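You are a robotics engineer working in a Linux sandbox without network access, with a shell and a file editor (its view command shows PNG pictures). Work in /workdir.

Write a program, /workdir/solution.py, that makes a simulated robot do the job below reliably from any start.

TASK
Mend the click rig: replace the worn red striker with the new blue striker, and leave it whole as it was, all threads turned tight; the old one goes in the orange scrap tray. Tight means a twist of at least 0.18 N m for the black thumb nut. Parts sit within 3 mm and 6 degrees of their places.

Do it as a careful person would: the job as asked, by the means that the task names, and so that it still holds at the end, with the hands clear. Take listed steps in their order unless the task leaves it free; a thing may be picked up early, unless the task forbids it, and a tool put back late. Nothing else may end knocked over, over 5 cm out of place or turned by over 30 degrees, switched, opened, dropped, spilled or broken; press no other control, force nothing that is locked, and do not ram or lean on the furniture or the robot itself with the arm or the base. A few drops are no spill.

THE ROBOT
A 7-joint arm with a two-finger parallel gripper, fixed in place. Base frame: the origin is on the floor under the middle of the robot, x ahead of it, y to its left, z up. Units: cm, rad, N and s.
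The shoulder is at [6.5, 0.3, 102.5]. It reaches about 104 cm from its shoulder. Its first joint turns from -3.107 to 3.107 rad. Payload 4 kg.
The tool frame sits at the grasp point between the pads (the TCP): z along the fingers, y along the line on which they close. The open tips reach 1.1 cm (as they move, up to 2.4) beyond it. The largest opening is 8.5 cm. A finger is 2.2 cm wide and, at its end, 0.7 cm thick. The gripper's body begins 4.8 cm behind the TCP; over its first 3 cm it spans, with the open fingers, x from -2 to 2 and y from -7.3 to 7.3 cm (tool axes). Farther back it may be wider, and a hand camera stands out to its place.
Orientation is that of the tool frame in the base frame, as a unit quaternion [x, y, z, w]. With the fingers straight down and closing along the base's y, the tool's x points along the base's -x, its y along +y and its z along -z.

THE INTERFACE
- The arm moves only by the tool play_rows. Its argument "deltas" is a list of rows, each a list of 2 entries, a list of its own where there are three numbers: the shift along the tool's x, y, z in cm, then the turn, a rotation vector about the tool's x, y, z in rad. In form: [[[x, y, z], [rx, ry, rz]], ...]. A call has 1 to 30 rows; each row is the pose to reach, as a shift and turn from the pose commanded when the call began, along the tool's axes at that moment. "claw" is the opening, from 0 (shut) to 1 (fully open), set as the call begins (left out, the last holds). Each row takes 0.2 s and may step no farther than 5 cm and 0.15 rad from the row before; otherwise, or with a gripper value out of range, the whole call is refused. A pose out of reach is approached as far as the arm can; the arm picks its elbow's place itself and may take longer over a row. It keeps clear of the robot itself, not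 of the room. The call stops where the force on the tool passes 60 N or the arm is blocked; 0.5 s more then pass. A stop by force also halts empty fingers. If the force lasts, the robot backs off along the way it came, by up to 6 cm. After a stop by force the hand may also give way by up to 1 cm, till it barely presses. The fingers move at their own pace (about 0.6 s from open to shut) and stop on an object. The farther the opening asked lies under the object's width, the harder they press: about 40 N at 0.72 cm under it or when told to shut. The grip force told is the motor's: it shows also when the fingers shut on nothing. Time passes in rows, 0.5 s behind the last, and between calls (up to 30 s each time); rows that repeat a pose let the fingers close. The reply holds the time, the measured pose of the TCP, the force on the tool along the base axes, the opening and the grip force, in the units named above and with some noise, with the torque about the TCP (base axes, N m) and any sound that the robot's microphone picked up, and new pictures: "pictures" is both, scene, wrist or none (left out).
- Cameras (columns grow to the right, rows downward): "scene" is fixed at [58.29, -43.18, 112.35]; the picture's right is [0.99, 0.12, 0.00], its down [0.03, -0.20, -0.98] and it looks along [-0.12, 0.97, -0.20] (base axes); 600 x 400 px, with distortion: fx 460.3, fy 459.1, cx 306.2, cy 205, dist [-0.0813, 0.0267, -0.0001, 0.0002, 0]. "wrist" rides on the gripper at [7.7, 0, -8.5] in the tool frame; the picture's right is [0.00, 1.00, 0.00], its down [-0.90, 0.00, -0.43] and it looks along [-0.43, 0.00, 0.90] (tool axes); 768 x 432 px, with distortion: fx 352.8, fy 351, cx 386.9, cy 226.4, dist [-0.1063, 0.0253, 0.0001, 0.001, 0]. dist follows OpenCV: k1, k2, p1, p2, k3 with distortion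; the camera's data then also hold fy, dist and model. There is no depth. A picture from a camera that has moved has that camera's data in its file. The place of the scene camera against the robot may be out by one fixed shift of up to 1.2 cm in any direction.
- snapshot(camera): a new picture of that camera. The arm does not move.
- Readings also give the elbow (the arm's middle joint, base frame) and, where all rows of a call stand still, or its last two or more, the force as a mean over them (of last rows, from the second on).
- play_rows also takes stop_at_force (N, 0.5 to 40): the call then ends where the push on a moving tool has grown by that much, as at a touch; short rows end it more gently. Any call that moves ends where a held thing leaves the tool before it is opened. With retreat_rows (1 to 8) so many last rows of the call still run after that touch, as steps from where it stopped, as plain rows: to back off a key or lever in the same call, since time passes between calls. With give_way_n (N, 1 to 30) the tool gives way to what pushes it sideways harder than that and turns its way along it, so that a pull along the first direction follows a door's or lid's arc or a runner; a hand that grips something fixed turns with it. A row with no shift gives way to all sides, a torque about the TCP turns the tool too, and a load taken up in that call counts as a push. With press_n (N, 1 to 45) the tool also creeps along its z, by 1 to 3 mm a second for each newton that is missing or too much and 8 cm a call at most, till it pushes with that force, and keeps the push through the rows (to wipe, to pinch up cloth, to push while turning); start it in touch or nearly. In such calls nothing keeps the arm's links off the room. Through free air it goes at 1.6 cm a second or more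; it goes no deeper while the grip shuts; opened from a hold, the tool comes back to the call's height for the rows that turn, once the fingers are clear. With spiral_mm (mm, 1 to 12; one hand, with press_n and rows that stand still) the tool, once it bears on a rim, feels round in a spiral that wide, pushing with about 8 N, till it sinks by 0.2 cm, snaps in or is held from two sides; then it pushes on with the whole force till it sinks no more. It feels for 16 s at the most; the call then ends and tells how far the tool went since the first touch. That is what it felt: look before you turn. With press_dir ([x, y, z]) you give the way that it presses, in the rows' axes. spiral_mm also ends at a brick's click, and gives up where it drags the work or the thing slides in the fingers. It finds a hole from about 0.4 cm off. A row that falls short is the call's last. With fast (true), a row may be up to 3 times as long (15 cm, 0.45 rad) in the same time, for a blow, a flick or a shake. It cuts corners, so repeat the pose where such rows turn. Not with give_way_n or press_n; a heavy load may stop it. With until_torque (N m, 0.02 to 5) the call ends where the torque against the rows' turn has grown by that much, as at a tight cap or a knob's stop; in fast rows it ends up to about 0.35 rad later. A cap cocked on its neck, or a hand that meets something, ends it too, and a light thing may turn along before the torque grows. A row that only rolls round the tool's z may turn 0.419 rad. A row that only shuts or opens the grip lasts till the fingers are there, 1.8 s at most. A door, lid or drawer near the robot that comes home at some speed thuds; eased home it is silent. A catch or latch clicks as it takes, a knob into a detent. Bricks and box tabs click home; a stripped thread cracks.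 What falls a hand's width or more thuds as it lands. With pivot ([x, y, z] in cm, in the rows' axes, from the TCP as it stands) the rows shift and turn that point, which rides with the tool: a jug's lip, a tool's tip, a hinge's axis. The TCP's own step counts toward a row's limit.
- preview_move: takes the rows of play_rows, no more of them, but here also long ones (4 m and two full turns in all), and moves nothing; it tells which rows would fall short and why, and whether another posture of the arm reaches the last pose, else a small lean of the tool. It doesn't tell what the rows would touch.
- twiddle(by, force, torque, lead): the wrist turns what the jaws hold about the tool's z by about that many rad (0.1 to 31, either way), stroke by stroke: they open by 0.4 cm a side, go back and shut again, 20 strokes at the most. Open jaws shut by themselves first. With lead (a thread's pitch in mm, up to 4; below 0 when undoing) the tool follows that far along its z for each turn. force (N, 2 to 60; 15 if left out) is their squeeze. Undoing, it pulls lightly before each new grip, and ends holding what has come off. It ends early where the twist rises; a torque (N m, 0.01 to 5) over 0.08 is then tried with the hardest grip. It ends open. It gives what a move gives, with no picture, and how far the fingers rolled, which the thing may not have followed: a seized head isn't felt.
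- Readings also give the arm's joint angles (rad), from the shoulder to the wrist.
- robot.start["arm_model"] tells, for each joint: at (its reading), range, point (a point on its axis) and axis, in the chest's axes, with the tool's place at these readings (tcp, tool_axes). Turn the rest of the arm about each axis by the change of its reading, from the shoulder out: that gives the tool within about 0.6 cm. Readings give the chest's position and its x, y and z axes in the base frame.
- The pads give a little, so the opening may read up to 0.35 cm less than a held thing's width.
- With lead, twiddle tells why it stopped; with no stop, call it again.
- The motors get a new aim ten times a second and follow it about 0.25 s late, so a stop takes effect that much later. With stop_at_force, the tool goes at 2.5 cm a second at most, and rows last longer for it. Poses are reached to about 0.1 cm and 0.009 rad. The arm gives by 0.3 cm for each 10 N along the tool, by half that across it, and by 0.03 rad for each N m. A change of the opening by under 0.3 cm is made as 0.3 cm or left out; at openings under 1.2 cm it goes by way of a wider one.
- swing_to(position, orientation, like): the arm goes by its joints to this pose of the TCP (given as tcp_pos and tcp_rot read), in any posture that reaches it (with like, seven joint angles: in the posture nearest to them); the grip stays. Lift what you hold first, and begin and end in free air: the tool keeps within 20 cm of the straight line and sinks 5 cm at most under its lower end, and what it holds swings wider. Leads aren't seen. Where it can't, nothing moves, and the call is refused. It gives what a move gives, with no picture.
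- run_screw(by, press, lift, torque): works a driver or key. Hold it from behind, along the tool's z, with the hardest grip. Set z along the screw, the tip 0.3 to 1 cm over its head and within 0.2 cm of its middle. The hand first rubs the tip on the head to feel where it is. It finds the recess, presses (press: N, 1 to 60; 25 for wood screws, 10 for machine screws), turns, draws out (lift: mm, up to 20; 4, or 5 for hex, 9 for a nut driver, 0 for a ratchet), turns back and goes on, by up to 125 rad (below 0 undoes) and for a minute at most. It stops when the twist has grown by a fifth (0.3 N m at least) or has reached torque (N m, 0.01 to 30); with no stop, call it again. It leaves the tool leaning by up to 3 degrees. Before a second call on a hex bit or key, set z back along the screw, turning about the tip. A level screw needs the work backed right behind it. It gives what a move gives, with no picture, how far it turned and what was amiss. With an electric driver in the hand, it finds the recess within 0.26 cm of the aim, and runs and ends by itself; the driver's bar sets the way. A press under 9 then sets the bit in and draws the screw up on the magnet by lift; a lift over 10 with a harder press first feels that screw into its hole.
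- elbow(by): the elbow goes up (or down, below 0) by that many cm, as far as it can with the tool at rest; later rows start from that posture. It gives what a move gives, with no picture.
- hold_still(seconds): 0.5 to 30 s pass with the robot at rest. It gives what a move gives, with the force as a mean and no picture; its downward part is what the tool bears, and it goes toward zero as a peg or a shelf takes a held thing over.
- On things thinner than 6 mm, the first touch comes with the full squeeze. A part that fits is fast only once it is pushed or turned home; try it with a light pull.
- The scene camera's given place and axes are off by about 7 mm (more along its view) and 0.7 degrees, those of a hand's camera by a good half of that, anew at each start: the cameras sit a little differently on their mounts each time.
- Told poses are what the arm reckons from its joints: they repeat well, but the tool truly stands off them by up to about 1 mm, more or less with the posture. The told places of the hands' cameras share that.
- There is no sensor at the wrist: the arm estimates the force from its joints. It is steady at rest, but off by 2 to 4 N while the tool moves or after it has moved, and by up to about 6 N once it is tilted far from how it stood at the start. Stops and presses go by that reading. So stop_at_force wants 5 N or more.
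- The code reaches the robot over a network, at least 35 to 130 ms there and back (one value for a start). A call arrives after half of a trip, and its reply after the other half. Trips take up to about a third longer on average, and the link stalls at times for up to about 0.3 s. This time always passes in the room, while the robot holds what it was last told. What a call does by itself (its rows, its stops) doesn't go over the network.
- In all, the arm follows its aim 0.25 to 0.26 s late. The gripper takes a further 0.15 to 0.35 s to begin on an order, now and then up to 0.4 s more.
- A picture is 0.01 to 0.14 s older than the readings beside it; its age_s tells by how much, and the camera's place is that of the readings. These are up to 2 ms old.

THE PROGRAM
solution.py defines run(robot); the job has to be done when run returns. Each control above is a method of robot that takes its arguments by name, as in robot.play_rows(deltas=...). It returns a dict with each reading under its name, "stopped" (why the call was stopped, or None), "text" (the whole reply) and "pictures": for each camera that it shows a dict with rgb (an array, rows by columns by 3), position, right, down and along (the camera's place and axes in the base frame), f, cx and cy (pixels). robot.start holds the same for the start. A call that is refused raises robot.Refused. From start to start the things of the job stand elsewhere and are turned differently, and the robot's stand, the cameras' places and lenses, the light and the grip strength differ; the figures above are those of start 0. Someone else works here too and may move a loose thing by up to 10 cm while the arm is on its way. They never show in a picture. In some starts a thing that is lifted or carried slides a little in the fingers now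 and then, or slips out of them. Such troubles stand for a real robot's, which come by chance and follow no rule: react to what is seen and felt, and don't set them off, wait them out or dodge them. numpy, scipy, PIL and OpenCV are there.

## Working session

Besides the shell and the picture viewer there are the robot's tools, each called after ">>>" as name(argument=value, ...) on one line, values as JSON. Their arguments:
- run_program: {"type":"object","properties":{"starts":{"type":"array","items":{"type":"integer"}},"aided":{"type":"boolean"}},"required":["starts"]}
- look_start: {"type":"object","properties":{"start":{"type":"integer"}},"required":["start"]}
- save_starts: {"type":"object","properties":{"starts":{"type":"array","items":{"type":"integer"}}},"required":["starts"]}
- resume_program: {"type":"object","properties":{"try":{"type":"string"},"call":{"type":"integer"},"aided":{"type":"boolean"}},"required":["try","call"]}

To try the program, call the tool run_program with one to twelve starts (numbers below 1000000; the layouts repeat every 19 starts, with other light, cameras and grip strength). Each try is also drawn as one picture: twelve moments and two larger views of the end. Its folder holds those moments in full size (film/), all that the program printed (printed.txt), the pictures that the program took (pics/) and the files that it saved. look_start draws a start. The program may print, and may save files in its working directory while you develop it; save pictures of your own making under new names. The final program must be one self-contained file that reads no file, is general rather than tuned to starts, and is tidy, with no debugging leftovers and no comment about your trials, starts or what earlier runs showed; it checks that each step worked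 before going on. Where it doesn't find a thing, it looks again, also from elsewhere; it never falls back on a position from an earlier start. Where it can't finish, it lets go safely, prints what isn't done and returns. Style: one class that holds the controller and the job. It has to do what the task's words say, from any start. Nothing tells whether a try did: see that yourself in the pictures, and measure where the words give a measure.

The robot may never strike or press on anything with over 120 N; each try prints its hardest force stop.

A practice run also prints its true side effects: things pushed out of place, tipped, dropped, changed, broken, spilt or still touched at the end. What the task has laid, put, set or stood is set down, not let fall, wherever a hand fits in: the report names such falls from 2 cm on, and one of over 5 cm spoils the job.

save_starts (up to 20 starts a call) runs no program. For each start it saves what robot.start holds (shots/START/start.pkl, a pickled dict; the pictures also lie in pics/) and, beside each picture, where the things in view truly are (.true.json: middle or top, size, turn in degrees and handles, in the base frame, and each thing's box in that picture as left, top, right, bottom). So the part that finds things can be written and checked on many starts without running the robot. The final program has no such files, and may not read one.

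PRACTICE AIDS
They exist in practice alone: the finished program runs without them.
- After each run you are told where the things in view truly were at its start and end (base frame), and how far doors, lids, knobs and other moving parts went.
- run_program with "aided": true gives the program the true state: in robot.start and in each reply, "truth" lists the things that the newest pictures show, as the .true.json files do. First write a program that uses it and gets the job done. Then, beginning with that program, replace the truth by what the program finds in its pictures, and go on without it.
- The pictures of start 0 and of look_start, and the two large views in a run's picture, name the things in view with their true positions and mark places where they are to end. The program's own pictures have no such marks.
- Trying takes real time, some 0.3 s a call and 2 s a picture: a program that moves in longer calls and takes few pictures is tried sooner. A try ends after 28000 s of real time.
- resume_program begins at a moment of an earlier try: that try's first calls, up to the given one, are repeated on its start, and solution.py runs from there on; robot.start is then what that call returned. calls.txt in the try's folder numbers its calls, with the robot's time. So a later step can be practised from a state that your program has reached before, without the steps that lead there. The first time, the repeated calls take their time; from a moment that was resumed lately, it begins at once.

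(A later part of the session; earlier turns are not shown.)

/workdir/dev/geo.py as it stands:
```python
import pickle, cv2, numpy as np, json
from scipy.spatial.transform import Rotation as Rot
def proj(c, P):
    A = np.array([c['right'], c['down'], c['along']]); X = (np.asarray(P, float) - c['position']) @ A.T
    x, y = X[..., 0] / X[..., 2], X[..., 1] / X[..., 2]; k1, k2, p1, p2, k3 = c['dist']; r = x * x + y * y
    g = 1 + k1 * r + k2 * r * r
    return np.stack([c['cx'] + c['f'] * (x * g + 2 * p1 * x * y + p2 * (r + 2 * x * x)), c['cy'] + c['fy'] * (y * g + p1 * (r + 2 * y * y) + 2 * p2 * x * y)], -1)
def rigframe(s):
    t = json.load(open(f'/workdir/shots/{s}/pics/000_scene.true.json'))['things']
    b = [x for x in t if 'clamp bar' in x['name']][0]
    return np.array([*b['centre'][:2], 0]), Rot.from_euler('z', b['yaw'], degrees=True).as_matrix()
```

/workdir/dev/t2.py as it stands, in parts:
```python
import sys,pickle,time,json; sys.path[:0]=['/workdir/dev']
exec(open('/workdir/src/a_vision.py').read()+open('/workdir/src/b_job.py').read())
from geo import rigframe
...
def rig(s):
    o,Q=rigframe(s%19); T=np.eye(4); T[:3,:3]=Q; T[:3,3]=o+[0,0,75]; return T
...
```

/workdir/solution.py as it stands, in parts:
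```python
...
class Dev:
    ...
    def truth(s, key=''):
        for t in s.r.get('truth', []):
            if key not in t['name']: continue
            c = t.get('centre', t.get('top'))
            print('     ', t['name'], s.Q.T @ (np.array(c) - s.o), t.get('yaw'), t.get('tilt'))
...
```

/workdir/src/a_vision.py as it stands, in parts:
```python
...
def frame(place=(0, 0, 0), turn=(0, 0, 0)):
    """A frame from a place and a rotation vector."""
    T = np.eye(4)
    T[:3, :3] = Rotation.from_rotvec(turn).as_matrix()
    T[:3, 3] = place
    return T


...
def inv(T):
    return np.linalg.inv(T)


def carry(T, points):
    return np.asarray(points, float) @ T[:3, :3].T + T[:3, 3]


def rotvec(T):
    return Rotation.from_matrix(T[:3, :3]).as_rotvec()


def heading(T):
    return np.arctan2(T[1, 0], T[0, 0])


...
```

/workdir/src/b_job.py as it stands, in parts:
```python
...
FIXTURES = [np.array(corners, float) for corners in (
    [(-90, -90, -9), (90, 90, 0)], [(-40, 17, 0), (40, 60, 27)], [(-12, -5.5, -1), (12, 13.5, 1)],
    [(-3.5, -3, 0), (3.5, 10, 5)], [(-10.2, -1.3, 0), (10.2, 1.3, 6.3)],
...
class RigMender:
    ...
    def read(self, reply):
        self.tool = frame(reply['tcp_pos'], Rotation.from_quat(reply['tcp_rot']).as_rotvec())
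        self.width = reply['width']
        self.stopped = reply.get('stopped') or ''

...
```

```bash
cd /workdir && python3 - <<'E'
p='src/b_job.py'; s=open(p).read()
s=s.replace("[(-90, -90, -9), (90, 90, 0)], [(-40, 17, 0), (40, 60, 27)], [(-12, -5.5, -1), (12, 13.5, 1)],","[(-90, -90, -9), (90, 90, 0)], [(-90, 17, 0), (90, 90, 27)], [(-90, -3, 0), (-50, 90, 27)],\n    [(-12, -5.5, -1), (12, 13.5, 1)],")
open(p,'w').write(s)
E
cat > src/c_dev.py <<'E'


import pickle, time, traceback
np.set_printoptions(precision=2, suppress=True, linewidth=200)
TRACE = open('trace.txt', 'w')
def T(*a): print(*a, file=TRACE, flush=True)
class Spy:
    def __init__(s, robot):
        s._r = robot; s.start = robot.start; s.Refused = robot.Refused; s.log = [('start', {}, robot.start)]; s.m = None; s.truth = robot.start.get('truth', [])
    def __getattr__(s, name):
        def call(**kw):
            r = getattr(s._r, name)(**kw); s.log.append((name, kw, r)); n = len(s.log) - 1; m = s.m
            if name == 'snapshot':
                s.truth = r.get('truth', []); T(f'[{n}] snap {kw["camera"]}'); return r
            if m.rig is not None:
                tool = inv(m.rig) @ frame(r['tcp_pos'], Rotation.from_quat(r['tcp_rot']).as_rotvec())
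                opts = ' '.join(f'{k}={v:.2f}' for k, v in kw.items() if isinstance(v, (int, float)))
                more = [l for l in r['text'].split('\n') if l.split(':')[0] not in ('time', 'tcp_pos', 'tcp_rot', 'force', 'mean force', 'torque', 'width', 'finger_force', 'elbow', 'chest position', 'chest axes', 'joint angles', 'strokes', "joints allow a turn about the tool's z of")]
                more = ' | '.join(more).replace(": the force on the tool changed by as much as was asked; the commanded pose now lies on the row's line, as far along as the tool got", ' TOUCH')
                T(f"[{n}] {name[:5]} t={r['time']} {tool[:3, 3]} y{np.degrees(heading(tool)):.1f} w={r['width']} Fz={r['force'][2]} {opts} {more[:260]}")
            return r
        return call
def truth_near(spy, pose, part):
    mid = carry(pose, (0, 0, {'black': 0.78}.get(part.colour, part.bounds[1][2] / 2)))
    c = [(np.linalg.norm(np.array(t['centre']) - mid), k) for k, t in enumerate(spy.truth) if 'centre' in t and part.name.split()[-1] in t['name']]
    if not c: return ''
    t = spy.truth[min(c)[1]]
    return f"err {spy.m.rig[:3, :3].T @ (mid - t['centre'])} tilt {t.get('tilt')}"
_fit = fit
def fit(views, *a, **k):
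    f = _fit(views, *a, **k); T(f'      fit m{f.match:.2f} n{f.count}'); return f
def instrument(spy, m):
    def wrap_(name, after=None):
        f = getattr(m, name)
        def g(*a):
            if after is None: T(f'--- {name} {getattr(a[0], "name", "") if a else ""}')
            try: r = f(*a)
            except InterruptedError as e:
                if after is None: T(f'!!! {name}: {e}')
                raise
            if after: after(r, *a)
            return r
        setattr(m, name, g)
    for n in ('find', 'pick', 'park', 'seat', 'confirm', 'regroup', 'release'): wrap_(n)
    loc = lambda P: f'{(inv(m.rig) @ P)[:3, 3]} y{np.degrees(heading(inv(m.rig) @ P)):.1f}'
    wrap_('match', lambda r, v, p, *a: T(f'    match {p.name}', None if r is None else loc(r) + ' ' + truth_near(spy, r, p)))
    def sg(r):
        d = lambda G: f'{G[:3, 3]} p{np.degrees(np.arctan2(-G[0, 2], -G[2, 2])):.1f}'
        T('    grip', d(m.grip), truth_near(spy, m.tool @ m.grip, m.held), 'seen', None if r is None else d(r))
    wrap_('see_grip', sg)
    def sv(r):
        T('RIG', np.round(m.rig[:3, 3], 3).tolist(), np.degrees(heading(m.rig)).round(3), 'mount', m.mount[:3, 3], rotvec(m.mount) * 1000)
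        spy.cal = (m.rig, m.mount)
    wrap_('survey', sv)
_Mender, _run = RigMender, run
def run(robot):
    global RigMender
    spy = Spy(robot); spy.cal = None
    def make(r):
        spy.m = _Mender(r); instrument(spy, spy.m); return spy.m
    RigMender = make
    try: _run(spy)
    except Exception:
        T(traceback.format_exc()); raise
    finally:
        pickle.dump((spy.log, spy.cal), open('log.pkl', 'wb'))
E
cat > dev/build.sh <<'E'
#!/bin/bash
cd /workdir
if [ "$1" = final ]; then cat src/a_vision.py src/b_job.py > solution.py; else cat src/a_vision.py src/b_job.py src/c_dev.py $2 > solution.py; fi
python3 -m py_compile solution.py && wc -l solution.py
E
chmod +x dev/build.sh; dev/build.sh dev; python3 dev/t2.py | cut -c1-120 | sed -n '1,5p;11p;15p'; df -h /workdir | tail -1
```

```text
1047 solution.py
0 sh[-12. -54.] look+++++++++ nut 0/0 bar 0/0 old 0/0 tray -165/52[-0.79  1.51  2.27] new 0/0 in 0/0 0.4s
1 sh[-21. -48.] look+++++++++ nut 0/0 bar 0/0 old 0/0 tray -165/52[-0.7   1.49  2.47] new 0/0 in 0/0 0.4s
2 sh[-12. -54.] look+++++++++ nut 0/0 bar 0/0 old 0/0 tray -165/52[-0.79  1.51  2.27] new 0/0 in 0/0 0.4s
3 sh[-22. -57.] look+++++++++ nut 0/0 bar 0/0 old 0/0 tray 45/60[ 1.58  1.   -2.69] new 0/14 in -30/14 0.4s
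4 sh[-20. -60.] look+++++++++ nut 0/0 bar 0/0 old 0/0 tray 45/60[ 1.55  1.   -2.65] new 15/14 in 30/14 0.4s
10 sh[  3. -59.] look+++++++++ nut 0/0 bar 0/0 old 0/0 tray 70/60[ 1.86  0.93 -2.78] new 0/0 in 0/0 0.5s
14 sh[-11. -48.] look+++++++++ nut 0/0 bar 0/0 old 0/0 tray 29/60[ 1.16  1.16 -2.8 ] new 0/0 in 0/0 0.5s
/dev/vda        252G  2.2G   80G   3% /
```

>>> run_program(starts=[100,104,105,109,115,118,122,128], aided=true)

```text
start 100: the program crashed; ended at 665 s after 176 calls; force stops 0; side effects: rig striker worn is still touched; picture: runs/011_start100/film.png
truly, at the start (base frame, cm): new blue striker middle [48.5, 63.0, 79.0], turned 0.0 degrees; blue striker middle [28.1, 59.0, 82.4], turned 0.0 degrees; orange buffer middle [24.9, 59.0, 85.5], turned 0.0 degrees; orange buffer middle [28.1, 59.0, 85.5], turned 0.0 degrees; white coil block middle [26.5, 59.0, 87.7], turned 0.0 degrees; yellow clamp bar middle [26.5, 59.0, 89.3], turned 0.0 degrees; black thumb nut middle [17.7, 59.0, 90.4], turned 0.0 degrees; black thumb nut middle [35.3, 59.0, 90.4], turned 0.0 degrees; worn red striker middle [24.9, 59.0, 82.4], turned 0.0 degrees; orange scrap tray top [0.5, 63.0, 75.4], turned 0.0 degrees
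truly, at the end (base frame, cm): new blue striker middle [48.5, 63.0, 79.0], turned 0.0 degrees; blue striker middle [28.1, 59.0, 82.4], turned 0.0 degrees; orange buffer middle [8.7, 43.7, 75.7], turned 0.0 degrees; orange buffer middle [28.1, 59.0, 85.5], turned 0.0 degrees; white coil block middle [26.6, 47.4, 76.3], turned 0.0 degrees; yellow clamp bar middle [26.7, 40.4, 75.3], turned 0.0 degrees; black thumb nut middle [44.7, 47.7, 75.8], turned 178.0 degrees; black thumb nut middle [47.8, 40.8, 75.8], turned 177.0 degrees; worn red striker middle [2.4, 63.0, 100.4], turned 0.0 degrees; orange scrap tray top [0.5, 63.0, 75.4], turned 0.0 degrees; orange scrap tray middle [0.5, 63.0, 76.2], turned 0.0 degrees; right mouse button middle [24.7, 60.7, 78.9], turned to -0.0 degrees (shut 0.0, open 1.0); white palm cover middle [26.5, 67.2, 78.6], turned 0.0 degrees; finished mouse middle [26.5, 63.3, 78.1], turned 0.0 degrees; left mouse button middle [28.3, 60.7, 78.9], turned to -0.0 degrees (shut 0.0, open 1.0); leaflet middle [26.3, 91.0, 88.3], turned 4.0 degrees
truly, parts that move: left mouse button turns from 0 (shut) to 1 (open) degrees: -0 at the start, -0 to -0 on the way, -0 at the end; right mouse button turns from 0 (shut) to 1 (open) degrees: -0 at the start, -0 to -0 on the way, -0 at the end; yellow speed button slides from 0 (shut) to 1 (open) mm: -0 at the start, -0 to -0 on the way, -0 at the end; yellow thumb button slides from 0 (shut) to 1 (open) mm: -0 at the start, -0 to -0 on the way, -0 at the end; scroll wheel turns from 0 (shut) to 360 (open) degrees: -0 at the start, -0 to -0 on the way, -0 at the end
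, r)); n = len(s.log) - 1; m = s.m
           ~~~~~~~~~~~~^^
Refused: it found no way there; nothing moved

During handling of the above exception, another exception occurred:

Traceback (most recent call last):
  File "solution.py", line 862, in attempt
    return step(*arguments)
  File "solution.py", line 927, in scrap
    self.travel(raised(goal, 4))
    ~~~~~~~~~~~^^^^^^^^^^^^^^^^^
  File "solution.py", line 532, in travel
    self.swing(self.over(goal))
    ~~~~~~~~~~^^^^^^^^^^^^^^^^^
  File "solution.py", line 511, in swing
    raise InterruptedError(f'the arm refused a swing ({refusal})')
InterruptedError: the arm refused a swing (it found no way there; nothing moved)

During handling of the above exception, another exception occurred:

Traceback (most recent call last):
  File "solution.py", line 1043, in run
    try: _run(spy)
         ~~~~^^^^^
  File "solution.py", line 979, in run
    mender.mend()
    ~~~~~~~~~~~^^
  File "solution.py", line 967, in mend
    self.attempt(self.scrap, old)
    ~~~~~~~~~~~~^^^^^^^^^^^^^^^^^
  File "solution.py", line 865, in attempt
    self.regroup()
    ~~~~~~~~~~~~^^
  File "solution.py", line 1018, in g
    try: r = f(*a)
             ~^^^^
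  File "solution.py", line 873, in regroup
    self.park(self.held)
    ~~~~~~~~~^^^^^^^^^^^
  File "solution.py", line 1018, in g
    try: r = f(*a)
             ~^^^^
  File "solution.py", line 814, in park
    for spot, _ in zip(self.spots(part), range(10)):
                   ~~~^^^^^^^^^^^^^^^^^^^^^^^^^^^^^
  File "solution.py", line 804, in spots
    for x, y in sorted(product(range(-24, 25, 3), (-11.5, -15, -18.5)),
                ~~~~~~^^^^^^^^^^^^^^^^^^^^^^^^^^^^^^^^^^^^^^^^^^^^^^^^^
  File "solution.py", line 805, in <lambda>
    key=lambda p: np.hypot(p[0] - part.spot[0], p[1] - part.spot[1])):
                                  ^^^^^^^^^
AttributeError: 'types.SimpleNamespace' object has no attribute 'spot'

start 104: the program ran to its end; ended at 1269 s after 325 calls; force stops 0; side effects: none; picture: runs/011_start104/film.png
truly, at the start (base frame, cm): new blue striker middle [71.8, 17.3, 79.0], turned -45.0 degrees; blue striker middle [54.5, 28.9, 82.4], turned -45.0 degrees; orange buffer middle [52.3, 31.2, 85.5], turned -45.0 degrees; orange buffer middle [54.5, 28.9, 85.5], turned -45.0 degrees; white coil block middle [53.4, 30.1, 87.7], turned -45.0 degrees; yellow clamp bar middle [53.4, 30.1, 89.3], turned -45.0 degrees; black thumb nut middle [47.2, 36.3, 90.4], turned -45.0 degrees; black thumb nut middle [59.6, 23.8, 90.4], turned -45.0 degrees; worn red striker middle [52.3, 31.2, 82.4], turned -45.0 degrees; orange scrap tray top [37.8, 51.3, 75.4], turned -45.0 degrees
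truly, at the end (base frame, cm): new blue striker middle [52.2, 31.2, 82.4], turned -45.0 degrees; blue striker middle [54.5, 28.9, 82.4], turned -45.0 degrees; orange buffer middle [52.3, 31.2, 85.5], turned -45.0 degrees; orange buffer middle [54.5, 28.9, 85.5], turned -45.0 degrees; white coil block middle [53.5, 30.0, 87.7], turned -45.0 degrees; yellow clamp bar middle [53.4, 30.0, 89.3], turned -45.0 degrees; black thumb nut middle [47.2, 36.3, 90.4], turned 117.0 degrees; black thumb nut middle [59.6, 23.8, 90.4], turned 116.0 degrees; worn red striker middle [36.6, 51.5, 76.2], turned 116.0 degrees; orange scrap tray top [37.9, 51.3, 75.4], turned -45.0 degrees; right mouse button middle [53.3, 32.5, 78.9], turned to -0.0 degrees (shut 0.0, open 1.0); frosted light guide middle [57.2, 33.9, 79.0], turned -45.0 degrees; left mouse button middle [55.9, 30.0, 78.9], turned to -0.0 degrees (shut 0.0, open 1.0); finished mouse middle [56.5, 33.1, 78.1], turned -45.0 degrees; white palm cover middle [59.2, 35.9, 78.6], turned -45.0 degrees; orange scrap tray middle [37.9, 51.3, 76.2], turned -45.0 degrees
truly, parts that move: left mouse button turns from 0 (shut) to 1 (open) degrees: -0 at the start, -0 to -0 on the way, -0 at the end; right mouse button turns from 0 (shut) to 1 (open) degrees: -0 at the start, -0 to -0 on the way, -0 at the end; yellow speed button slides from 0 (shut) to 1 (open) mm: -0 at the start, -0 to -0 on the way, -0 at the end; yellow thumb button slides from 0 (shut) to 1 (open) mm: -0 at the start, -0 to -0 on the way, -0 at the end; scroll wheel turns from 0 (shut) to 360 (open) degrees: -0 at the start, -0 to -0 on the way, -0 at the end

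start 105: the program ran to its end; ended at 100 s after 69 calls; force stops 0; side effects: none; picture: runs/011_start105/film.png
truly, at the start (base frame, cm): new blue striker middle [64.7, 31.5, 79.0], turned -45.0 degrees; blue striker middle [47.4, 43.1, 82.4], turned -45.0 degrees; orange buffer middle [45.2, 45.3, 85.5], turned -45.0 degrees; orange buffer middle [47.4, 43.1, 85.5], turned -45.0 degrees; white coil block middle [46.3, 44.2, 87.7], turned -45.0 degrees; yellow clamp bar middle [46.3, 44.2, 89.3], turned -45.0 degrees; black thumb nut middle [40.1, 50.4, 90.4], turned -45.0 degrees; black thumb nut middle [52.5, 38.0, 90.4], turned -45.0 degrees; worn red striker middle [45.2, 45.3, 82.4], turned -45.0 degrees; orange scrap tray top [34.6, 58.5, 75.4], turned -125.0 degrees; left mouse button middle [48.8, 44.1, 78.9], turned to -0.0 degrees (shut 0.0, open 1.0); yellow speed button middle [48.7, 46.6, 79.6], slid to -0.0 (shut 0.0, open 0.1); right mouse button middle [46.2, 46.7, 78.9], turned to -0.0 degrees (shut 0.0, open 1.0); finished mouse middle [49.4, 47.3, 78.1], turned -45.0 degrees; white palm cover middle [52.1, 50.0, 78.6], turned -45.0 degrees
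truly, at the end (base frame, cm): new blue striker middle [64.7, 31.5, 79.0], turned -45.0 degrees; blue striker middle [47.4, 43.1, 82.4], turned -45.0 degrees; orange buffer middle [45.2, 45.3, 85.5], turned -45.0 degrees; orange buffer middle [47.4, 43.1, 85.5], turned -45.0 degrees; white coil block middle [46.3, 44.2, 87.7], turned -45.0 degrees; yellow clamp bar middle [46.3, 44.2, 89.3], turned -45.0 degrees; black thumb nut middle [40.1, 50.4, 90.4], turned -45.0 degrees; black thumb nut middle [52.5, 38.0, 90.4], turned -45.0 degrees; worn red striker middle [45.2, 45.3, 82.4], turned -45.0 degrees; orange scrap tray top [34.6, 58.5, 75.4], turned -125.0 degrees; yellow speed button middle [48.7, 46.6, 79.6], slid to -0.0 (shut 0.0, open 0.1); frosted light guide middle [50.1, 48.0, 79.0], turned -45.0 degrees; right mouse button middle [46.2, 46.7, 78.9], turned to -0.0 degrees (shut 0.0, open 1.0); left mouse button middle [48.8, 44.1, 78.9], turned to -0.0 degrees (shut 0.0, open 1.0); white palm cover middle [52.1, 50.0, 78.6], turned -45.0 degrees; scroll wheel middle [47.0, 44.8, 78.6], turned to -0.0 degrees (shut 0.0, open 360.0)
truly, parts that move: left mouse button turns from 0 (shut) to 1 (open) degrees: -0 at the start, -0 to -0 on the way, -0 at the end; yellow speed button slides from 0 (shut) to 1 (open) mm: -0 at the start, -0 to -0 on the way, -0 at the end; right mouse button turns from 0 (shut) to 1 (open) degrees: -0 at the start, -0 to -0 on the way, -0 at the end; yellow thumb button slides from 0 (shut) to 1 (open) mm: -0 at the start, -0 to -0 on the way, -0 at the end; scroll wheel turns from 0 (shut) to 360 (open) degrees: -0 at the start, -0 to -0 on the way, -0 at the end
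trying again: there is no room to take the thumb nut
trying again: there is no room to take the thumb nut
trying again: there is no room to take the thumb nut
trying again: there is no room to take the thumb nut
trying again: there is no room to take the thumb nut
trying again: there is no room to take the thumb nut
not finished: the same step went wrong again and again

start 109: the program ran to its end; ended at 1392 s after 388 calls; force stops 0; side effects: none; picture: runs/011_start109/film.png
truly, at the start (base frame, cm): new blue striker middle [58.0, -33.5, 79.0], turned -90.0 degrees; blue striker middle [54.0, -13.1, 82.4], turned -90.0 degrees; orange buffer middle [54.0, -9.9, 85.5], turned -90.0 degrees; orange buffer middle [54.0, -13.1, 85.5], turned -90.0 degrees; white coil block middle [54.0, -11.5, 87.7], turned -90.0 degrees; yellow clamp bar middle [54.0, -11.5, 89.3], turned -90.0 degrees; black thumb nut middle [54.0, -2.7, 90.4], turned -90.0 degrees; black thumb nut middle [54.0, -20.3, 90.4], turned -90.0 degrees; worn red striker middle [54.0, -9.9, 82.4], turned -90.0 degrees; orange scrap tray top [53.4, 6.4, 75.4], turned -16.0 degrees; right mouse button middle [55.7, -9.7, 78.9], turned to -0.0 degrees (shut 0.0, open 1.0); left mouse button middle [55.7, -13.3, 78.9], turned to -0.0 degrees (shut 0.0, open 1.0); finished mouse middle [58.4, -11.5, 78.1], turned -90.0 degrees; white palm cover middle [62.2, -11.5, 78.6], turned -90.0 degrees; orange scrap tray middle [53.4, 6.4, 76.2], turned -16.0 degrees
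truly, at the end (base frame, cm): new blue striker middle [54.0, -9.9, 82.4], turned -92.0 degrees; blue striker middle [54.0, -13.1, 82.4], turned -90.0 degrees; orange buffer middle [53.9, -9.8, 85.5], turned -106.0 degrees; orange buffer middle [54.0, -13.1, 85.5], turned -90.0 degrees; white coil block middle [54.0, -11.5, 87.7], turned -90.0 degrees; yellow clamp bar middle [54.0, -11.5, 89.3], turned -90.0 degrees; black thumb nut middle [54.0, -2.7, 90.4], turned 95.0 degrees; black thumb nut middle [54.0, -20.3, 90.4], turned 67.0 degrees; worn red striker middle [52.8, 7.2, 76.2], turned -150.0 degrees; orange scrap tray top [53.4, 6.3, 75.4], turned -16.0 degrees; right mouse button middle [55.7, -9.7, 78.9], turned to -0.0 degrees (shut 0.0, open 1.0); yellow speed button middle [57.4, -11.5, 79.6], slid to -0.0 (shut 0.0, open 0.1); frosted light guide middle [59.4, -11.5, 79.0], turned -90.0 degrees; orange scrap tray middle [53.4, 6.3, 76.2], turned -16.0 degrees; left mouse button middle [55.7, -13.3, 78.9], turned to -0.0 degrees (shut 0.0, open 1.0); finished mouse middle [58.4, -11.5, 78.1], turned -90.0 degrees
truly, parts that move: right mouse button turns from 0 (shut) to 1 (open) degrees: -0 at the start, -0 to -0 on the way, -0 at the end; left mouse button turns from 0 (shut) to 1 (open) degrees: -0 at the start, -0 to -0 on the way, -0 at the end; yellow speed button slides from 0 (shut) to 1 (open) mm: -0 at the start, -0 to -0 on the way, -0 at the end; yellow thumb button slides from 0 (shut) to 1 (open) mm: -0 at the start, -0 to -0 on the way, -0 at the end; scroll wheel turns from 0 (shut) to 360 (open) degrees: -0 at the start, -0 to -0 on the way, -0 at the end
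trying again: the fingers missed the thumb nut
trying again: the thumb nut would not go on its seat

start 115: the program ran to its end; ended at 1269 s after 328 calls; force stops 0; side effects: none; picture: runs/011_start115/film.png
truly, at the start (base frame, cm): new blue striker middle [58.0, -43.5, 79.0], turned -90.0 degrees; blue striker middle [54.0, -23.1, 82.4], turned -90.0 degrees; orange buffer middle [54.0, -19.9, 85.5], turned -90.0 degrees; orange buffer middle [54.0, -23.1, 85.5], turned -90.0 degrees; white coil block middle [54.0, -21.5, 87.7], turned -90.0 degrees; yellow clamp bar middle [54.0, -21.5, 89.3], turned -90.0 degrees; black thumb nut middle [54.0, -12.7, 90.4], turned -90.0 degrees; black thumb nut middle [54.0, -30.3, 90.4], turned -90.0 degrees; worn red striker middle [54.0, -19.9, 82.4], turned -90.0 degrees; orange scrap tray top [58.0, 4.5, 75.4], turned -90.0 degrees
truly, at the end (base frame, cm): new blue striker middle [54.0, -19.9, 82.4], turned -90.0 degrees; blue striker middle [54.0, -23.1, 82.4], turned -90.0 degrees; orange buffer middle [54.0, -19.9, 85.5], turned -90.0 degrees; orange buffer middle [54.0, -23.1, 85.5], turned -90.0 degrees; white coil block middle [53.9, -21.4, 87.7], turned -90.0 degrees; yellow clamp bar middle [54.1, -21.6, 89.3], turned -90.0 degrees; black thumb nut middle [54.0, -12.7, 90.4], turned 79.0 degrees; black thumb nut middle [54.0, -30.3, 90.4], turned 75.0 degrees; worn red striker middle [57.3, 5.1, 76.2], turned -134.0 degrees; orange scrap tray top [58.1, 4.5, 75.4], turned -90.0 degrees; right mouse button middle [55.7, -19.7, 78.9], turned to -0.0 degrees (shut 0.0, open 1.0); yellow speed button middle [57.4, -21.5, 79.6], slid to -0.0 (shut 0.0, open 0.1); scroll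 wheel middle [54.9, -21.5, 78.6], turned to -0.0 degrees (shut 0.0, open 360.0); frosted light guide middle [59.4, -21.5, 79.0], turned -90.0 degrees; left mouse button middle [55.7, -23.3, 78.9], turned to -0.0 degrees (shut 0.0, open 1.0); finished mouse middle [58.3, -21.5, 78.1], turned -90.0 degrees
truly, parts that move: left mouse button turns from 0 (shut) to 1 (open) degrees: -0 at the start, -0 to -0 on the way, -0 at the end; scroll wheel turns from 0 (shut) to 360 (open) degrees: -0 at the start, -0 to -0 on the way, -0 at the end; right mouse button turns from 0 (shut) to 1 (open) degrees: -0 at the start, -0 to -0 on the way, -0 at the end; yellow speed button slides from 0 (shut) to 1 (open) mm: -0 at the start, -0 to -0 on the way, -0 at the end; yellow thumb button slides from 0 (shut) to 1 (open) mm: -0 at the start, -0 to -0 on the way, -0 at the end

start 118: the program crashed; ended at 666 s after 176 calls; force stops 0; side effects: rig striker worn is still touched; picture: runs/011_start118/film.png
truly, at the start (base frame, cm): new blue striker middle [48.5, 63.0, 79.0], turned 0.0 degrees; blue striker middle [28.1, 59.0, 82.4], turned 0.0 degrees; orange buffer middle [24.9, 59.0, 85.5], turned 0.0 degrees; orange buffer middle [28.1, 59.0, 85.5], turned 0.0 degrees; white coil block middle [26.5, 59.0, 87.7], turned 0.0 degrees; yellow clamp bar middle [26.5, 59.0, 89.3], turned 0.0 degrees; black thumb nut middle [17.7, 59.0, 90.4], turned 0.0 degrees; black thumb nut middle [35.3, 59.0, 90.4], turned 0.0 degrees; worn red striker middle [24.9, 59.0, 82.4], turned 0.0 degrees; orange scrap tray top [0.5, 63.0, 75.4], turned 0.0 degrees
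truly, at the end (base frame, cm): new blue striker middle [48.5, 63.0, 79.0], turned 0.0 degrees; blue striker middle [28.1, 59.0, 82.4], turned 0.0 degrees; orange buffer middle [8.7, 43.8, 75.7], turned 0.0 degrees; orange buffer middle [28.1, 59.0, 85.5], turned 0.0 degrees; white coil block middle [26.7, 47.6, 76.3], turned 0.0 degrees; yellow clamp bar middle [26.8, 40.6, 75.3], turned 1.0 degrees; black thumb nut middle [44.7, 47.8, 75.8], turned 170.0 degrees; black thumb nut middle [48.0, 40.8, 75.8], turned 176.0 degrees; worn red striker middle [2.3, 63.1, 100.4], turned 0.0 degrees; orange scrap tray top [0.5, 63.0, 75.4], turned 0.0 degrees; orange scrap tray middle [0.5, 63.0, 76.2], turned 0.0 degrees; right mouse button middle [24.7, 60.7, 78.9], turned to -0.0 degrees (shut 0.0, open 1.0); white palm cover middle [26.5, 67.2, 78.6], turned 0.0 degrees; leaflet middle [16.3, 89.4, 88.3], turned -13.0 degrees; finished mouse middle [26.5, 63.3, 78.1], turned 0.0 degrees; left mouse button middle [28.3, 60.7, 78.9], turned to -0.0 degrees (shut 0.0, open 1.0)
truly, parts that move: left mouse button turns from 0 (shut) to 1 (open) degrees: -0 at the start, -0 to -0 on the way, -0 at the end; right mouse button turns from 0 (shut) to 1 (open) degrees: -0 at the start, -0 to -0 on the way, -0 at the end; yellow speed button slides from 0 (shut) to 1 (open) mm: -0 at the start, -0 to -0 on the way, -0 at the end; yellow thumb button slides from 0 (shut) to 1 (open) mm: -0 at the start, -0 to -0 on the way, -0 at the end; scroll wheel turns from 0 (shut) to 360 (open) degrees: -0 at the start, -0 to -0 on the way, -0 at the end
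, r)); n = len(s.log) - 1; m = s.m
           ~~~~~~~~~~~~^^
Refused: it found no way there; nothing moved

During handling of the above exception, another exception occurred:

Traceback (most recent call last):
  File "solution.py", line 862, in attempt
    return step(*arguments)
  File "solution.py", line 927, in scrap
    self.travel(raised(goal, 4))
    ~~~~~~~~~~~^^^^^^^^^^^^^^^^^
  File "solution.py", line 532, in travel
    self.swing(self.over(goal))
    ~~~~~~~~~~^^^^^^^^^^^^^^^^^
  File "solution.py", line 511, in swing
    raise InterruptedError(f'the arm refused a swing ({refusal})')
InterruptedError: the arm refused a swing (it found no way there; nothing moved)

During handling of the above exception, another exception occurred:

Traceback (most recent call last):
  File "solution.py", line 1043, in run
    try: _run(spy)
         ~~~~^^^^^
  File "solution.py", line 979, in run
    mender.mend()
    ~~~~~~~~~~~^^
  File "solution.py", line 967, in mend
    self.attempt(self.scrap, old)
    ~~~~~~~~~~~~^^^^^^^^^^^^^^^^^
  File "solution.py", line 865, in attempt
    self.regroup()
    ~~~~~~~~~~~~^^
  File "solution.py", line 1018, in g
    try: r = f(*a)
             ~^^^^
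  File "solution.py", line 873, in regroup
    self.park(self.held)
    ~~~~~~~~~^^^^^^^^^^^
  File "solution.py", line 1018, in g
    try: r = f(*a)
             ~^^^^
  File "solution.py", line 814, in park
    for spot, _ in zip(self.spots(part), range(10)):
                   ~~~^^^^^^^^^^^^^^^^^^^^^^^^^^^^^
  File "solution.py", line 804, in spots
    for x, y in sorted(product(range(-24, 25, 3), (-11.5, -15, -18.5)),
                ~~~~~~^^^^^^^^^^^^^^^^^^^^^^^^^^^^^^^^^^^^^^^^^^^^^^^^^
  File "solution.py", line 805, in <lambda>
    key=lambda p: np.hypot(p[0] - part.spot[0], p[1] - part.spot[1])):
                                  ^^^^^^^^^
AttributeError: 'types.SimpleNamespace' object has no attribute 'spot'

start 122: the program ran to its end; ended at 1113 s after 437 calls; force stops 0; side effects: none; picture: runs/011_start122/film.png
truly, at the start (base frame, cm): new blue striker middle [71.8, 17.3, 79.0], turned -45.0 degrees; blue striker middle [54.5, 28.9, 82.4], turned -45.0 degrees; orange buffer middle [52.3, 31.2, 85.5], turned -45.0 degrees; orange buffer middle [54.5, 28.9, 85.5], turned -45.0 degrees; white coil block middle [53.4, 30.1, 87.7], turned -45.0 degrees; yellow clamp bar middle [53.4, 30.1, 89.3], turned -45.0 degrees; black thumb nut middle [47.2, 36.3, 90.4], turned -45.0 degrees; black thumb nut middle [59.6, 23.8, 90.4], turned -45.0 degrees; worn red striker middle [52.3, 31.2, 82.4], turned -45.0 degrees; orange scrap tray top [37.8, 51.3, 75.4], turned -45.0 degrees
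truly, at the end (base frame, cm): new blue striker middle [52.3, 31.2, 82.4], turned -45.0 degrees; blue striker middle [54.5, 28.9, 82.4], turned -45.0 degrees; orange buffer middle [52.3, 31.2, 85.5], turned -45.0 degrees; orange buffer middle [54.5, 28.9, 85.5], turned -45.0 degrees; white coil block middle [53.5, 30.1, 87.7], turned -45.0 degrees; yellow clamp bar middle [53.4, 30.2, 89.3], turned -45.0 degrees; black thumb nut middle [49.4, 34.6, 90.9], turned 123.0 degrees; worn red striker middle [39.1, 51.0, 76.2], turned 61.0 degrees; orange scrap tray top [37.8, 51.3, 75.4], turned -45.0 degrees; yellow speed button middle [55.8, 32.4, 79.6], slid to -0.0 (shut 0.0, open 0.1); frosted light guide middle [57.2, 33.9, 79.0], turned -45.0 degrees; white palm cover middle [59.2, 35.9, 78.6], turned -45.0 degrees; left mouse button middle [55.9, 30.0, 78.9], turned to -0.0 degrees (shut 0.0, open 1.0); right mouse button middle [53.3, 32.5, 78.9], turned to -0.0 degrees (shut 0.0, open 1.0); scroll wheel middle [54.0, 30.7, 78.6], turned to -0.0 degrees (shut 0.0, open 360.0); yellow thumb button middle [57.8, 30.1, 78.4], slid to -0.0 (shut 0.0, open 0.1)
truly, parts that move: left mouse button turns from 0 (shut) to 1 (open) degrees: -0 at the start, -0 to -0 on the way, -0 at the end; yellow speed button slides from 0 (shut) to 1 (open) mm: -0 at the start, -0 to -0 on the way, -0 at the end; right mouse button turns from 0 (shut) to 1 (open) degrees: -0 at the start, -0 to -0 on the way, -0 at the end; yellow thumb button slides from 0 (shut) to 1 (open) mm: -0 at the start, -0 to -0 on the way, -0 at the end; scroll wheel turns from 0 (shut) to 360 (open) degrees: -0 at the start, -0 to -0 on the way, -0 at the end
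trying again: the thumb nut would not go on its seat
trying again: the thumb nut would not go on its seat
trying again: the thumb nut does not tighten
trying again: there is no room to take the thumb nut
trying again: there is no room to take the thumb nut
trying again: there is no room to take the thumb nut
not finished: the same step went wrong again and again

start 128: the program ran to its end; ended at 942 s after 394 calls; force stops 0; side effects: none; picture: runs/011_start128/film.png
truly, at the start (base frame, cm): new blue striker middle [58.0, -33.5, 79.0], turned -90.0 degrees; blue striker middle [54.0, -13.1, 82.4], turned -90.0 degrees; orange buffer middle [54.0, -9.9, 85.5], turned -90.0 degrees; orange buffer middle [54.0, -13.1, 85.5], turned -90.0 degrees; white coil block middle [54.0, -11.5, 87.7], turned -90.0 degrees; yellow clamp bar middle [54.0, -11.5, 89.3], turned -90.0 degrees; black thumb nut middle [54.0, -2.7, 90.4], turned -90.0 degrees; black thumb nut middle [54.0, -20.3, 90.4], turned -90.0 degrees; worn red striker middle [54.0, -9.9, 82.4], turned -90.0 degrees; orange scrap tray top [53.4, 6.4, 75.4], turned -16.0 degrees; left mouse button middle [55.7, -13.3, 78.9], turned to -0.0 degrees (shut 0.0, open 1.0); right mouse button middle [55.7, -9.7, 78.9], turned to -0.0 degrees (shut 0.0, open 1.0); finished mouse middle [58.4, -11.5, 78.1], turned -90.0 degrees; white palm cover middle [62.2, -11.5, 78.6], turned -90.0 degrees; orange scrap tray middle [53.4, 6.4, 76.2], turned -16.0 degrees
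truly, at the end (base frame, cm): new blue striker middle [54.0, -9.9, 82.4], turned 116.0 degrees; blue striker middle [54.0, -13.1, 82.4], turned -90.0 degrees; orange buffer middle [39.7, 8.3, 75.7], turned -18.0 degrees; orange buffer middle [54.0, -13.1, 85.5], turned -90.0 degrees; white coil block middle [42.5, -11.4, 76.3], turned -90.0 degrees; yellow clamp bar middle [35.5, -11.3, 75.3], turned -91.0 degrees; black thumb nut middle [42.3, -29.4, 75.8], turned 90.0 degrees; black thumb nut middle [35.3, -32.4, 75.8], turned 89.0 degrees; worn red striker middle [53.6, 7.8, 76.2], turned 26.0 degrees; orange scrap tray top [53.4, 6.3, 75.4], turned -16.0 degrees; orange scrap tray middle [53.4, 6.3, 76.2], turned -16.0 degrees; right mouse button middle [55.7, -9.7, 78.9], turned to -0.0 degrees (shut 0.0, open 1.0); left mouse button middle [55.7, -13.3, 78.9], turned to -0.0 degrees (shut 0.0, open 1.0); finished mouse middle [58.4, -11.5, 78.1], turned -90.0 degrees; white palm cover middle [62.2, -11.5, 78.6], turned -90.0 degrees
truly, parts that move: left mouse button turns from 0 (shut) to 1 (open) degrees: -0 at the start, -0 to -0 on the way, -0 at the end; right mouse button turns from 0 (shut) to 1 (open) degrees: -0 at the start, -0 to -0 on the way, -0 at the end; yellow speed button slides from 0 (shut) to 1 (open) mm: -0 at the start, -0 to -0 on the way, -0 at the end; yellow thumb button slides from 0 (shut) to 1 (open) mm: -0 at the start, -0 to -0 on the way, -0 at the end; scroll wheel turns from 0 (shut) to 360 (open) degrees: -0 at the start, -0 to -0 on the way, -0 at the end
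trying again: the buffer would not go on its seat
trying again: the buffer is no longer where it was seen
trying again: the buffer is no longer where it was seen
trying again: the buffer is no longer where it was seen
trying again: the buffer is no longer where it was seen
trying again: the buffer is no longer where it was seen
not finished: the same step went wrong again and again
```

```bash
cd /workdir; grep RIG runs/011_*/trace.txt | cut -c10-; grep -E 'match|grip|spiral|---' runs/011_start104/trace.txt | grep -v -E 'find|release' | cut -c1-190 | head -120
```

```text
start100/trace.txt:RIG [26.6, 58.961, 75.06] 0.528 mount [-0.04 -0.05  0.08] [  8.09   5.28 -16.91]
start104/trace.txt:RIG [53.328, 30.048, 74.87] -44.933 mount [ 0.4  -0.17  0.37] [ 1.71 -0.91  1.98]
start105/trace.txt:RIG [46.245, 44.252, 75.03] -43.689 mount [-0.26  0.39 -0.19] [  4.42  11.13 -15.52]
start109/trace.txt:RIG [53.996, -11.454, 75.005] -89.646 mount [-0.08 -0.06 -0.38] [-1.17 -4.96 -2.64]
start115/trace.txt:RIG [54.073, -21.48, 75.01] -89.534 mount [-0.07  0.05 -0.12] [-2.28  4.27 -7.12]
start118/trace.txt:RIG [26.483, 58.991, 74.955] 0.783 mount [ 0.14 -0.21  0.11] [ 10.3    3.61 -11.83]
start122/trace.txt:RIG [53.404, 30.029, 74.98] -45.009 mount [-0.49 -0.24 -0.18] [ 3.18  2.33 -1.04]
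start128/trace.txt:RIG [54.022, -11.55, 75.0] -90.591 mount [ 0.38 -0.17  0.09] [ 2.96 -2.86  8.34]
    match scrap tray [-25.89   4.05   0.  ] y0.3 
    match scrap tray [-26.08   4.14   0.  ] y0.0 err [-0.08  0.07 -0.12] tilt 0
    match new striker [22.01  4.02  0.7 ] y0.0 err [-0.07 -0.   -0.13] tilt 0
    match new striker [21.98  4.01  0.7 ] y0.0 err [-0.1  -0.01 -0.13] tilt 0
    match thumb nut [-8.8   0.02 14.69] y0.0 err [-0.05 -0.07 -0.06] tilt 0
--- pick thumb nut
    match thumb nut [-8.8   0.03 14.68] y0.0 err [-0.05 -0.07 -0.07] tilt 0
    grip [0.02 0.   2.73] p0.1 err [ 0.03 -0.06  0.22] tilt 1 seen [-0.09 -0.    3.11] p0.8
--- park thumb nut
    grip [0.02 0.   2.73] p0.1 err [-0.03 -0.05  0.22] tilt 1 seen [-0.13 -0.    3.08] p1.2
    match thumb nut [ 8.79  0.   14.62] y0.0 err [-0.06 -0.   -0.13] tilt 0
--- pick thumb nut
    match thumb nut [ 8.79  0.   14.61] y0.0 err [-0.06 -0.   -0.14] tilt 0
    grip [-0.06  0.    2.73] p0.1 err [-0.06  0.02 -0.07] tilt 0 seen [-0.1   0.01  2.86] p0.2
--- park thumb nut
    grip [-0.06  0.    2.73] p0.1 err [-0.08 -0.03 -0.08] tilt 1 seen [-0.17 -0.01  2.83] p0.7
    match clamp bar [ 0.01  0.01 13.96] y0.0 err [ 0.   -0.08 -0.17] tilt 0
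--- pick clamp bar
    match clamp bar [-0.01 -0.01 14.  ] y0.0 err [-0.02 -0.1  -0.13] tilt 0
    grip [-1.95  0.    2.5 ] p-0.2 err [-0.01 -0.05 -0.11] tilt 0 seen [-1.96  0.01  2.54] p-0.0
--- park clamp bar
    grip [-1.95  0.    2.5 ] p-0.2 err [-0.01 -0.09 -0.1 ] tilt 0 seen [-1.98  0.01  2.57] p0.3
    match coil block [-0.01  0.04 11.29] y0.0 err [-0.03 -0.05 -0.24] tilt 0
--- pick coil block
    match coil block [-0.03  0.05 11.24] y0.0 err [-0.05 -0.04 -0.29] tilt 0
    grip [-1.98  0.    3.03] p-0.2 err [-0.02 -0.08 -0.13] tilt 0 seen [-1.99 -0.01  3.17] p0.1
--- park coil block
    grip [-1.98  0.    3.03] p-0.2 err [-0.02 -0.   -0.13] tilt 0 seen [-2.04 -0.03  3.25] p0.3
    match buffer [-1.6  -0.    9.81] y0.0 err [-0.06 -0.09 -0.12] tilt 0
--- pick buffer
    match buffer [-1.59  0.02  9.83] y0.0 err [-0.05 -0.07 -0.1 ] tilt 0
    grip [0.04 0.   2.72] p-0.0 err [-0.06 -0.1  -0.11] tilt 0 seen [ 0.14 -0.02  2.56] p0.9
--- park buffer
    grip [0.04 0.   2.72] p-0.0 err [-0.05 -0.06 -0.13] tilt 0 seen [ 0.12 -0.02  2.61] p0.4
    match worn striker [-1.6 -0.   4.1] y0.0 err [-0.06 -0.09 -0.13] tilt 0
--- pick worn striker
    match worn striker [-1.6   0.02  4.08] y0.0 err [-0.06 -0.07 -0.15] tilt 0
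    grip [-0.02  0.    6.04] p-0.0 err [-0.06 -0.07 -0.11] tilt 0 seen None
    match scrap tray [-26.1    4.14   0.  ] y0.1 err [-0.09  0.07 -0.12] tilt 0
    grip [-0.02  0.    6.04] p-0.0 err [-0.06 -0.   -0.05] tilt 0 seen [-0.04 -0.02  6.01] p-0.3
    match scrap tray [-25.75   4.21   0.  ] y-0.1 err [ 0.26  0.13 -0.12] tilt 0
    match new striker [21.99  3.99  0.7 ] y0.0 err [-0.09 -0.03 -0.13] tilt 0
--- pick new striker
    match new striker [21.99  3.97  0.7 ] y0.0 err [-0.09 -0.05 -0.13] tilt 0
    grip [0.03 0.   6.  ] p-0.1 err [-0.02 -0.07 -0.11] tilt 0 seen [-0.02  0.01  6.05] p-0.4
--- seat new striker
    grip [0.03 0.   6.  ] p-0.1 err [-0.02 -0.01 -0.04] tilt 0 seen [ 0.01 -0.01  5.98] p-0.3
    grip [ 0.06 -0.02  5.92] p-0.0 err [-0.   -0.   -0.02] tilt 0 seen None
--- confirm new striker
    match new striker [-1.6   0.    4.16] y0.0 err [ 0.01 -0.02 -0.07] tilt 0
    match buffer [-17.96 -14.97   0.  ] y0.0 err [ 0.   -0.09 -0.13] tilt 0
--- pick buffer
    match buffer [-18.03 -14.92   0.  ] y0.0 err [-0.07 -0.04 -0.13] tilt 0
    grip [-0.02  0.    2.67] p-0.2 err [-0.07 -0.04 -0.13] tilt 0 seen [ 0.02 -0.01  2.59] p0.4
--- seat buffer
    grip [-0.02  0.    2.67] p-0.2 err [-0.11 -0.01 -0.27] tilt 0 seen [ 0.  -0.   2.6] p0.4
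    grip [-0.02  0.    2.67] p-0.2 err [-0.04 -0.05 -0.21] tilt 1 seen [ 0.12 -0.02  2.48] p0.2
--- confirm buffer
    match buffer [-1.59  0.04  9.83] y0.0 err [-0.05 -0.05 -0.1 ] tilt 0
    match coil block [  0.11 -11.43   0.  ] y0.0 err [-0.03 -0.06 -0.13] tilt 0
--- pick coil block
    match coil block [  0.06 -11.43   0.  ] y0.1 err [-0.09 -0.06 -0.13] tilt 0
    grip [-2.05  0.    3.03] p-0.0 err [-0.07 -0.07 -0.12] tilt 0 seen [-2.04 -0.01  3.19] p0.2
--- seat coil block
    grip [-2.05  0.    3.03] p-0.0 err [-0.09 -0.03 -0.12] tilt 0 seen [-2.03 -0.01  3.16] p-0.0
    grip [-2.05  0.    3.03] p-0.0 err [-0.09 -0.05 -0.17] tilt 0 seen [-2.06 -0.02  3.1 ] p0.0
--- confirm coil block
    match coil block [ 0.04  0.08 11.26] y0.0 err [-0.11 -0.01 -0.27] tilt 0
    match clamp bar [  0.03 -18.5    0.  ] y-0.0 err [-0.04 -0.13 -0.13] tilt 0
--- pick clamp bar
    match clamp bar [ -0.03 -18.49   0.  ] y-0.0 err [-0.09 -0.12 -0.13] tilt 0
    grip [-2.03  0.    2.52] p-0.0 err [-0.09 -0.09 -0.11] tilt 0 seen [-2.04 -0.02  2.51] p0.4
--- seat clamp bar
    grip [-2.03  0.    2.52] p-0.0 err [-0.09  0.01 -0.13] tilt 0 seen [-2.   -0.02  2.48] p0.3
    grip [-2.03  0.    2.52] p-0.0 err [-0.04 -0.04 -0.16] tilt 0 seen [-2.02 -0.05  2.47] p0.0
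--- confirm clamp bar
    match clamp bar [ 0.06 -0.   13.96] y0.0 err [-0.03 -0.02 -0.17] tilt 0
    match thumb nut [ 18.   -11.43   0.  ] y0.0 err [-0.11 -0.05 -0.15] tilt 0
--- pick thumb nut
    match thumb nut [ 17.94 -11.46   0.  ] y0.0 err [-0.16 -0.07 -0.15] tilt 0
    grip [-0.01  0.    2.69] p-0.0 err [-0.09 -0.13 -0.13] tilt 0 seen None
--- seat thumb nut
    grip [-0.01  0.    2.69] p-0.0 err [-0.05 -0.07 -0.11] tilt 0 seen [-0.06 -0.01  2.72] p1.1
    grip [-0.01  0.    2.69] p-0.0 err [-0.07 -0.1  -0.1 ] tilt 0 seen [-0.05 -0.03  2.72] p0.5
--- confirm thumb nut
    match thumb nut [-8.8   0.03 14.63] y0.0 err [-0.05 -0.06 -0.12] tilt 0
    match thumb nut [ 21.02 -18.46   0.  ] y0.0 err [-0.05  0.01 -0.15] tilt 0
--- pick thumb nut
    match thumb nut [ 20.95 -18.43   0.  ] y0.0 err [-0.11  0.03 -0.15] tilt 0
    grip [-0.    0.    2.73] p-0.1 err [-0.1  -0.14 -0.13] tilt 0 seen None
--- seat thumb nut
    grip [-0.    0.    2.73] p-0.1 err [-0.05  0.02 -0.22] tilt 0 seen [-0.1  -0.01  2.77] p0.5
    grip [-0.    0.    2.73] p-0.1 err [-0.07 -0.03 -0.1 ] tilt 0 seen [-0.08 -0.03  2.79] p0.5
--- confirm thumb nut
    match thumb nut [ 8.78  0.01 14.62] y0.0 err [-0.07  0.   -0.13] tilt 0
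```

```bash
cd /workdir && sed -n '1,75p' runs/011_start105/trace.txt | grep -E -A12 'RIG' | cut -c1-150; sed -n '60,100p' runs/011_start105/trace.txt | cut -c1-150
```

```text
RIG [46.245, 44.252, 75.03] -43.689 mount [-0.26  0.39 -0.19] [  4.42  11.13 -15.52]
      fit m0.11 n6
    match scrap tray None
      fit m0.08 n3
    match scrap tray None
      fit m0.62 n64
    match scrap tray [-18.34   1.93   0.  ] y99.9 
--- find scrap tray
[19] play_ t=50.3 [ 0.03 -0.02 22.65] y-0.2 w=0.0 Fz=-0.4  
[20] swing t=52.0 [-16.36   1.93  23.99] y-0.1 w=0.0 Fz=-1.0  
[21] play_ t=53.0 [-16.33   1.93  23.99] y-0.2 w=0.0 Fz=-1.0  
[22] snap wrist
      fit m0.67 n76
    match thumb nut None
      fit m0.43 n3
    match thumb nut None
      fit m0.17 n6
    match thumb nut None
      fit m0.62 n15
    match thumb nut [-11.74  38.97   0.  ] y-0.0 err [ -3.05  38.77 -14.59] tilt 0
--- pick thumb nut
[29] play_ t=61.6 [-6.79  0.   24.02] y-0.1 w=4.45 Fz=0.0 claw=0.52 
!!! pick: there is no room to take the thumb nut
--- regroup 
[30] play_ t=62.4 [-6.79 -0.01 24.02] y-0.1 w=4.45 Fz=-0.1 claw=0.52 
[31] play_ t=63.9 [-6.81  0.02 25.98] y-0.2 w=4.45 Fz=-0.2  
--- find thumb nut
[32] swing t=65.7 [-5.83  6.09 23.94] y-0.2 w=4.45 Fz=0.5  
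[33] play_ t=66.7 [-5.85  6.11 23.99] y-0.1 w=4.45 Fz=-0.1  
[34] snap wrist
      fit m0.63 n17
    match thumb nut [-11.24  36.23   0.  ] y-0.0 err [ -2.54  36.03 -14.59] tilt 0
--- pick thumb nut
[35] play_ t=67.6 [-5.85  6.11 23.98] y-0.1 w=4.45 Fz=-0.1 claw=0.52 
!!! pick: there is no room to take the thumb nut
--- regroup 
[36] play_ t=68.4 [-5.85  6.11 23.98] y-0.1 w=4.45 Fz=-0.4 claw=0.52 
[37] play_ t=69.9 [-5.89  6.11 25.98] y-0.2 w=4.45 Fz=-0.7  
--- find thumb nut
[38] swing t=71.0 [-5.78  6.13 24.03] y-0.2 w=4.45 Fz=0.4  
[39] play_ t=71.9 [-5.79  6.14 24.03] y-0.1 w=4.45 Fz=0.4  
[40] snap wrist
      fit m0.63 n17
    match thumb nut [-11.25  36.17   0.  ] y-0.0 err [ -2.56  35.97 -14.59] tilt 0
--- pick thumb nut
[41] play_ t=72.8 [-5.79  6.14 24.02] y-0.1 w=4.45 Fz=0.4 claw=0.52 
!!! pick: there is no room to take the thumb nut
--- regroup 
[42] play_ t=73.6 [-5.79  6.14 24.03] y-0.2 w=4.45 Fz=0.4 claw=0.52 
[43] play_ t=75.2 [-5.75  6.14 25.99] y-0.1 w=4.45 Fz=0.7  
--- find thumb nut
[44] swing t=76.3 [-5.76  6.11 23.99] y-0.1 w=4.45 Fz=0.3  
[45] play_ t=77.2 [-5.75  6.12 23.99] y-0.1 w=4.45 Fz=0.3  
[46] snap wrist
```

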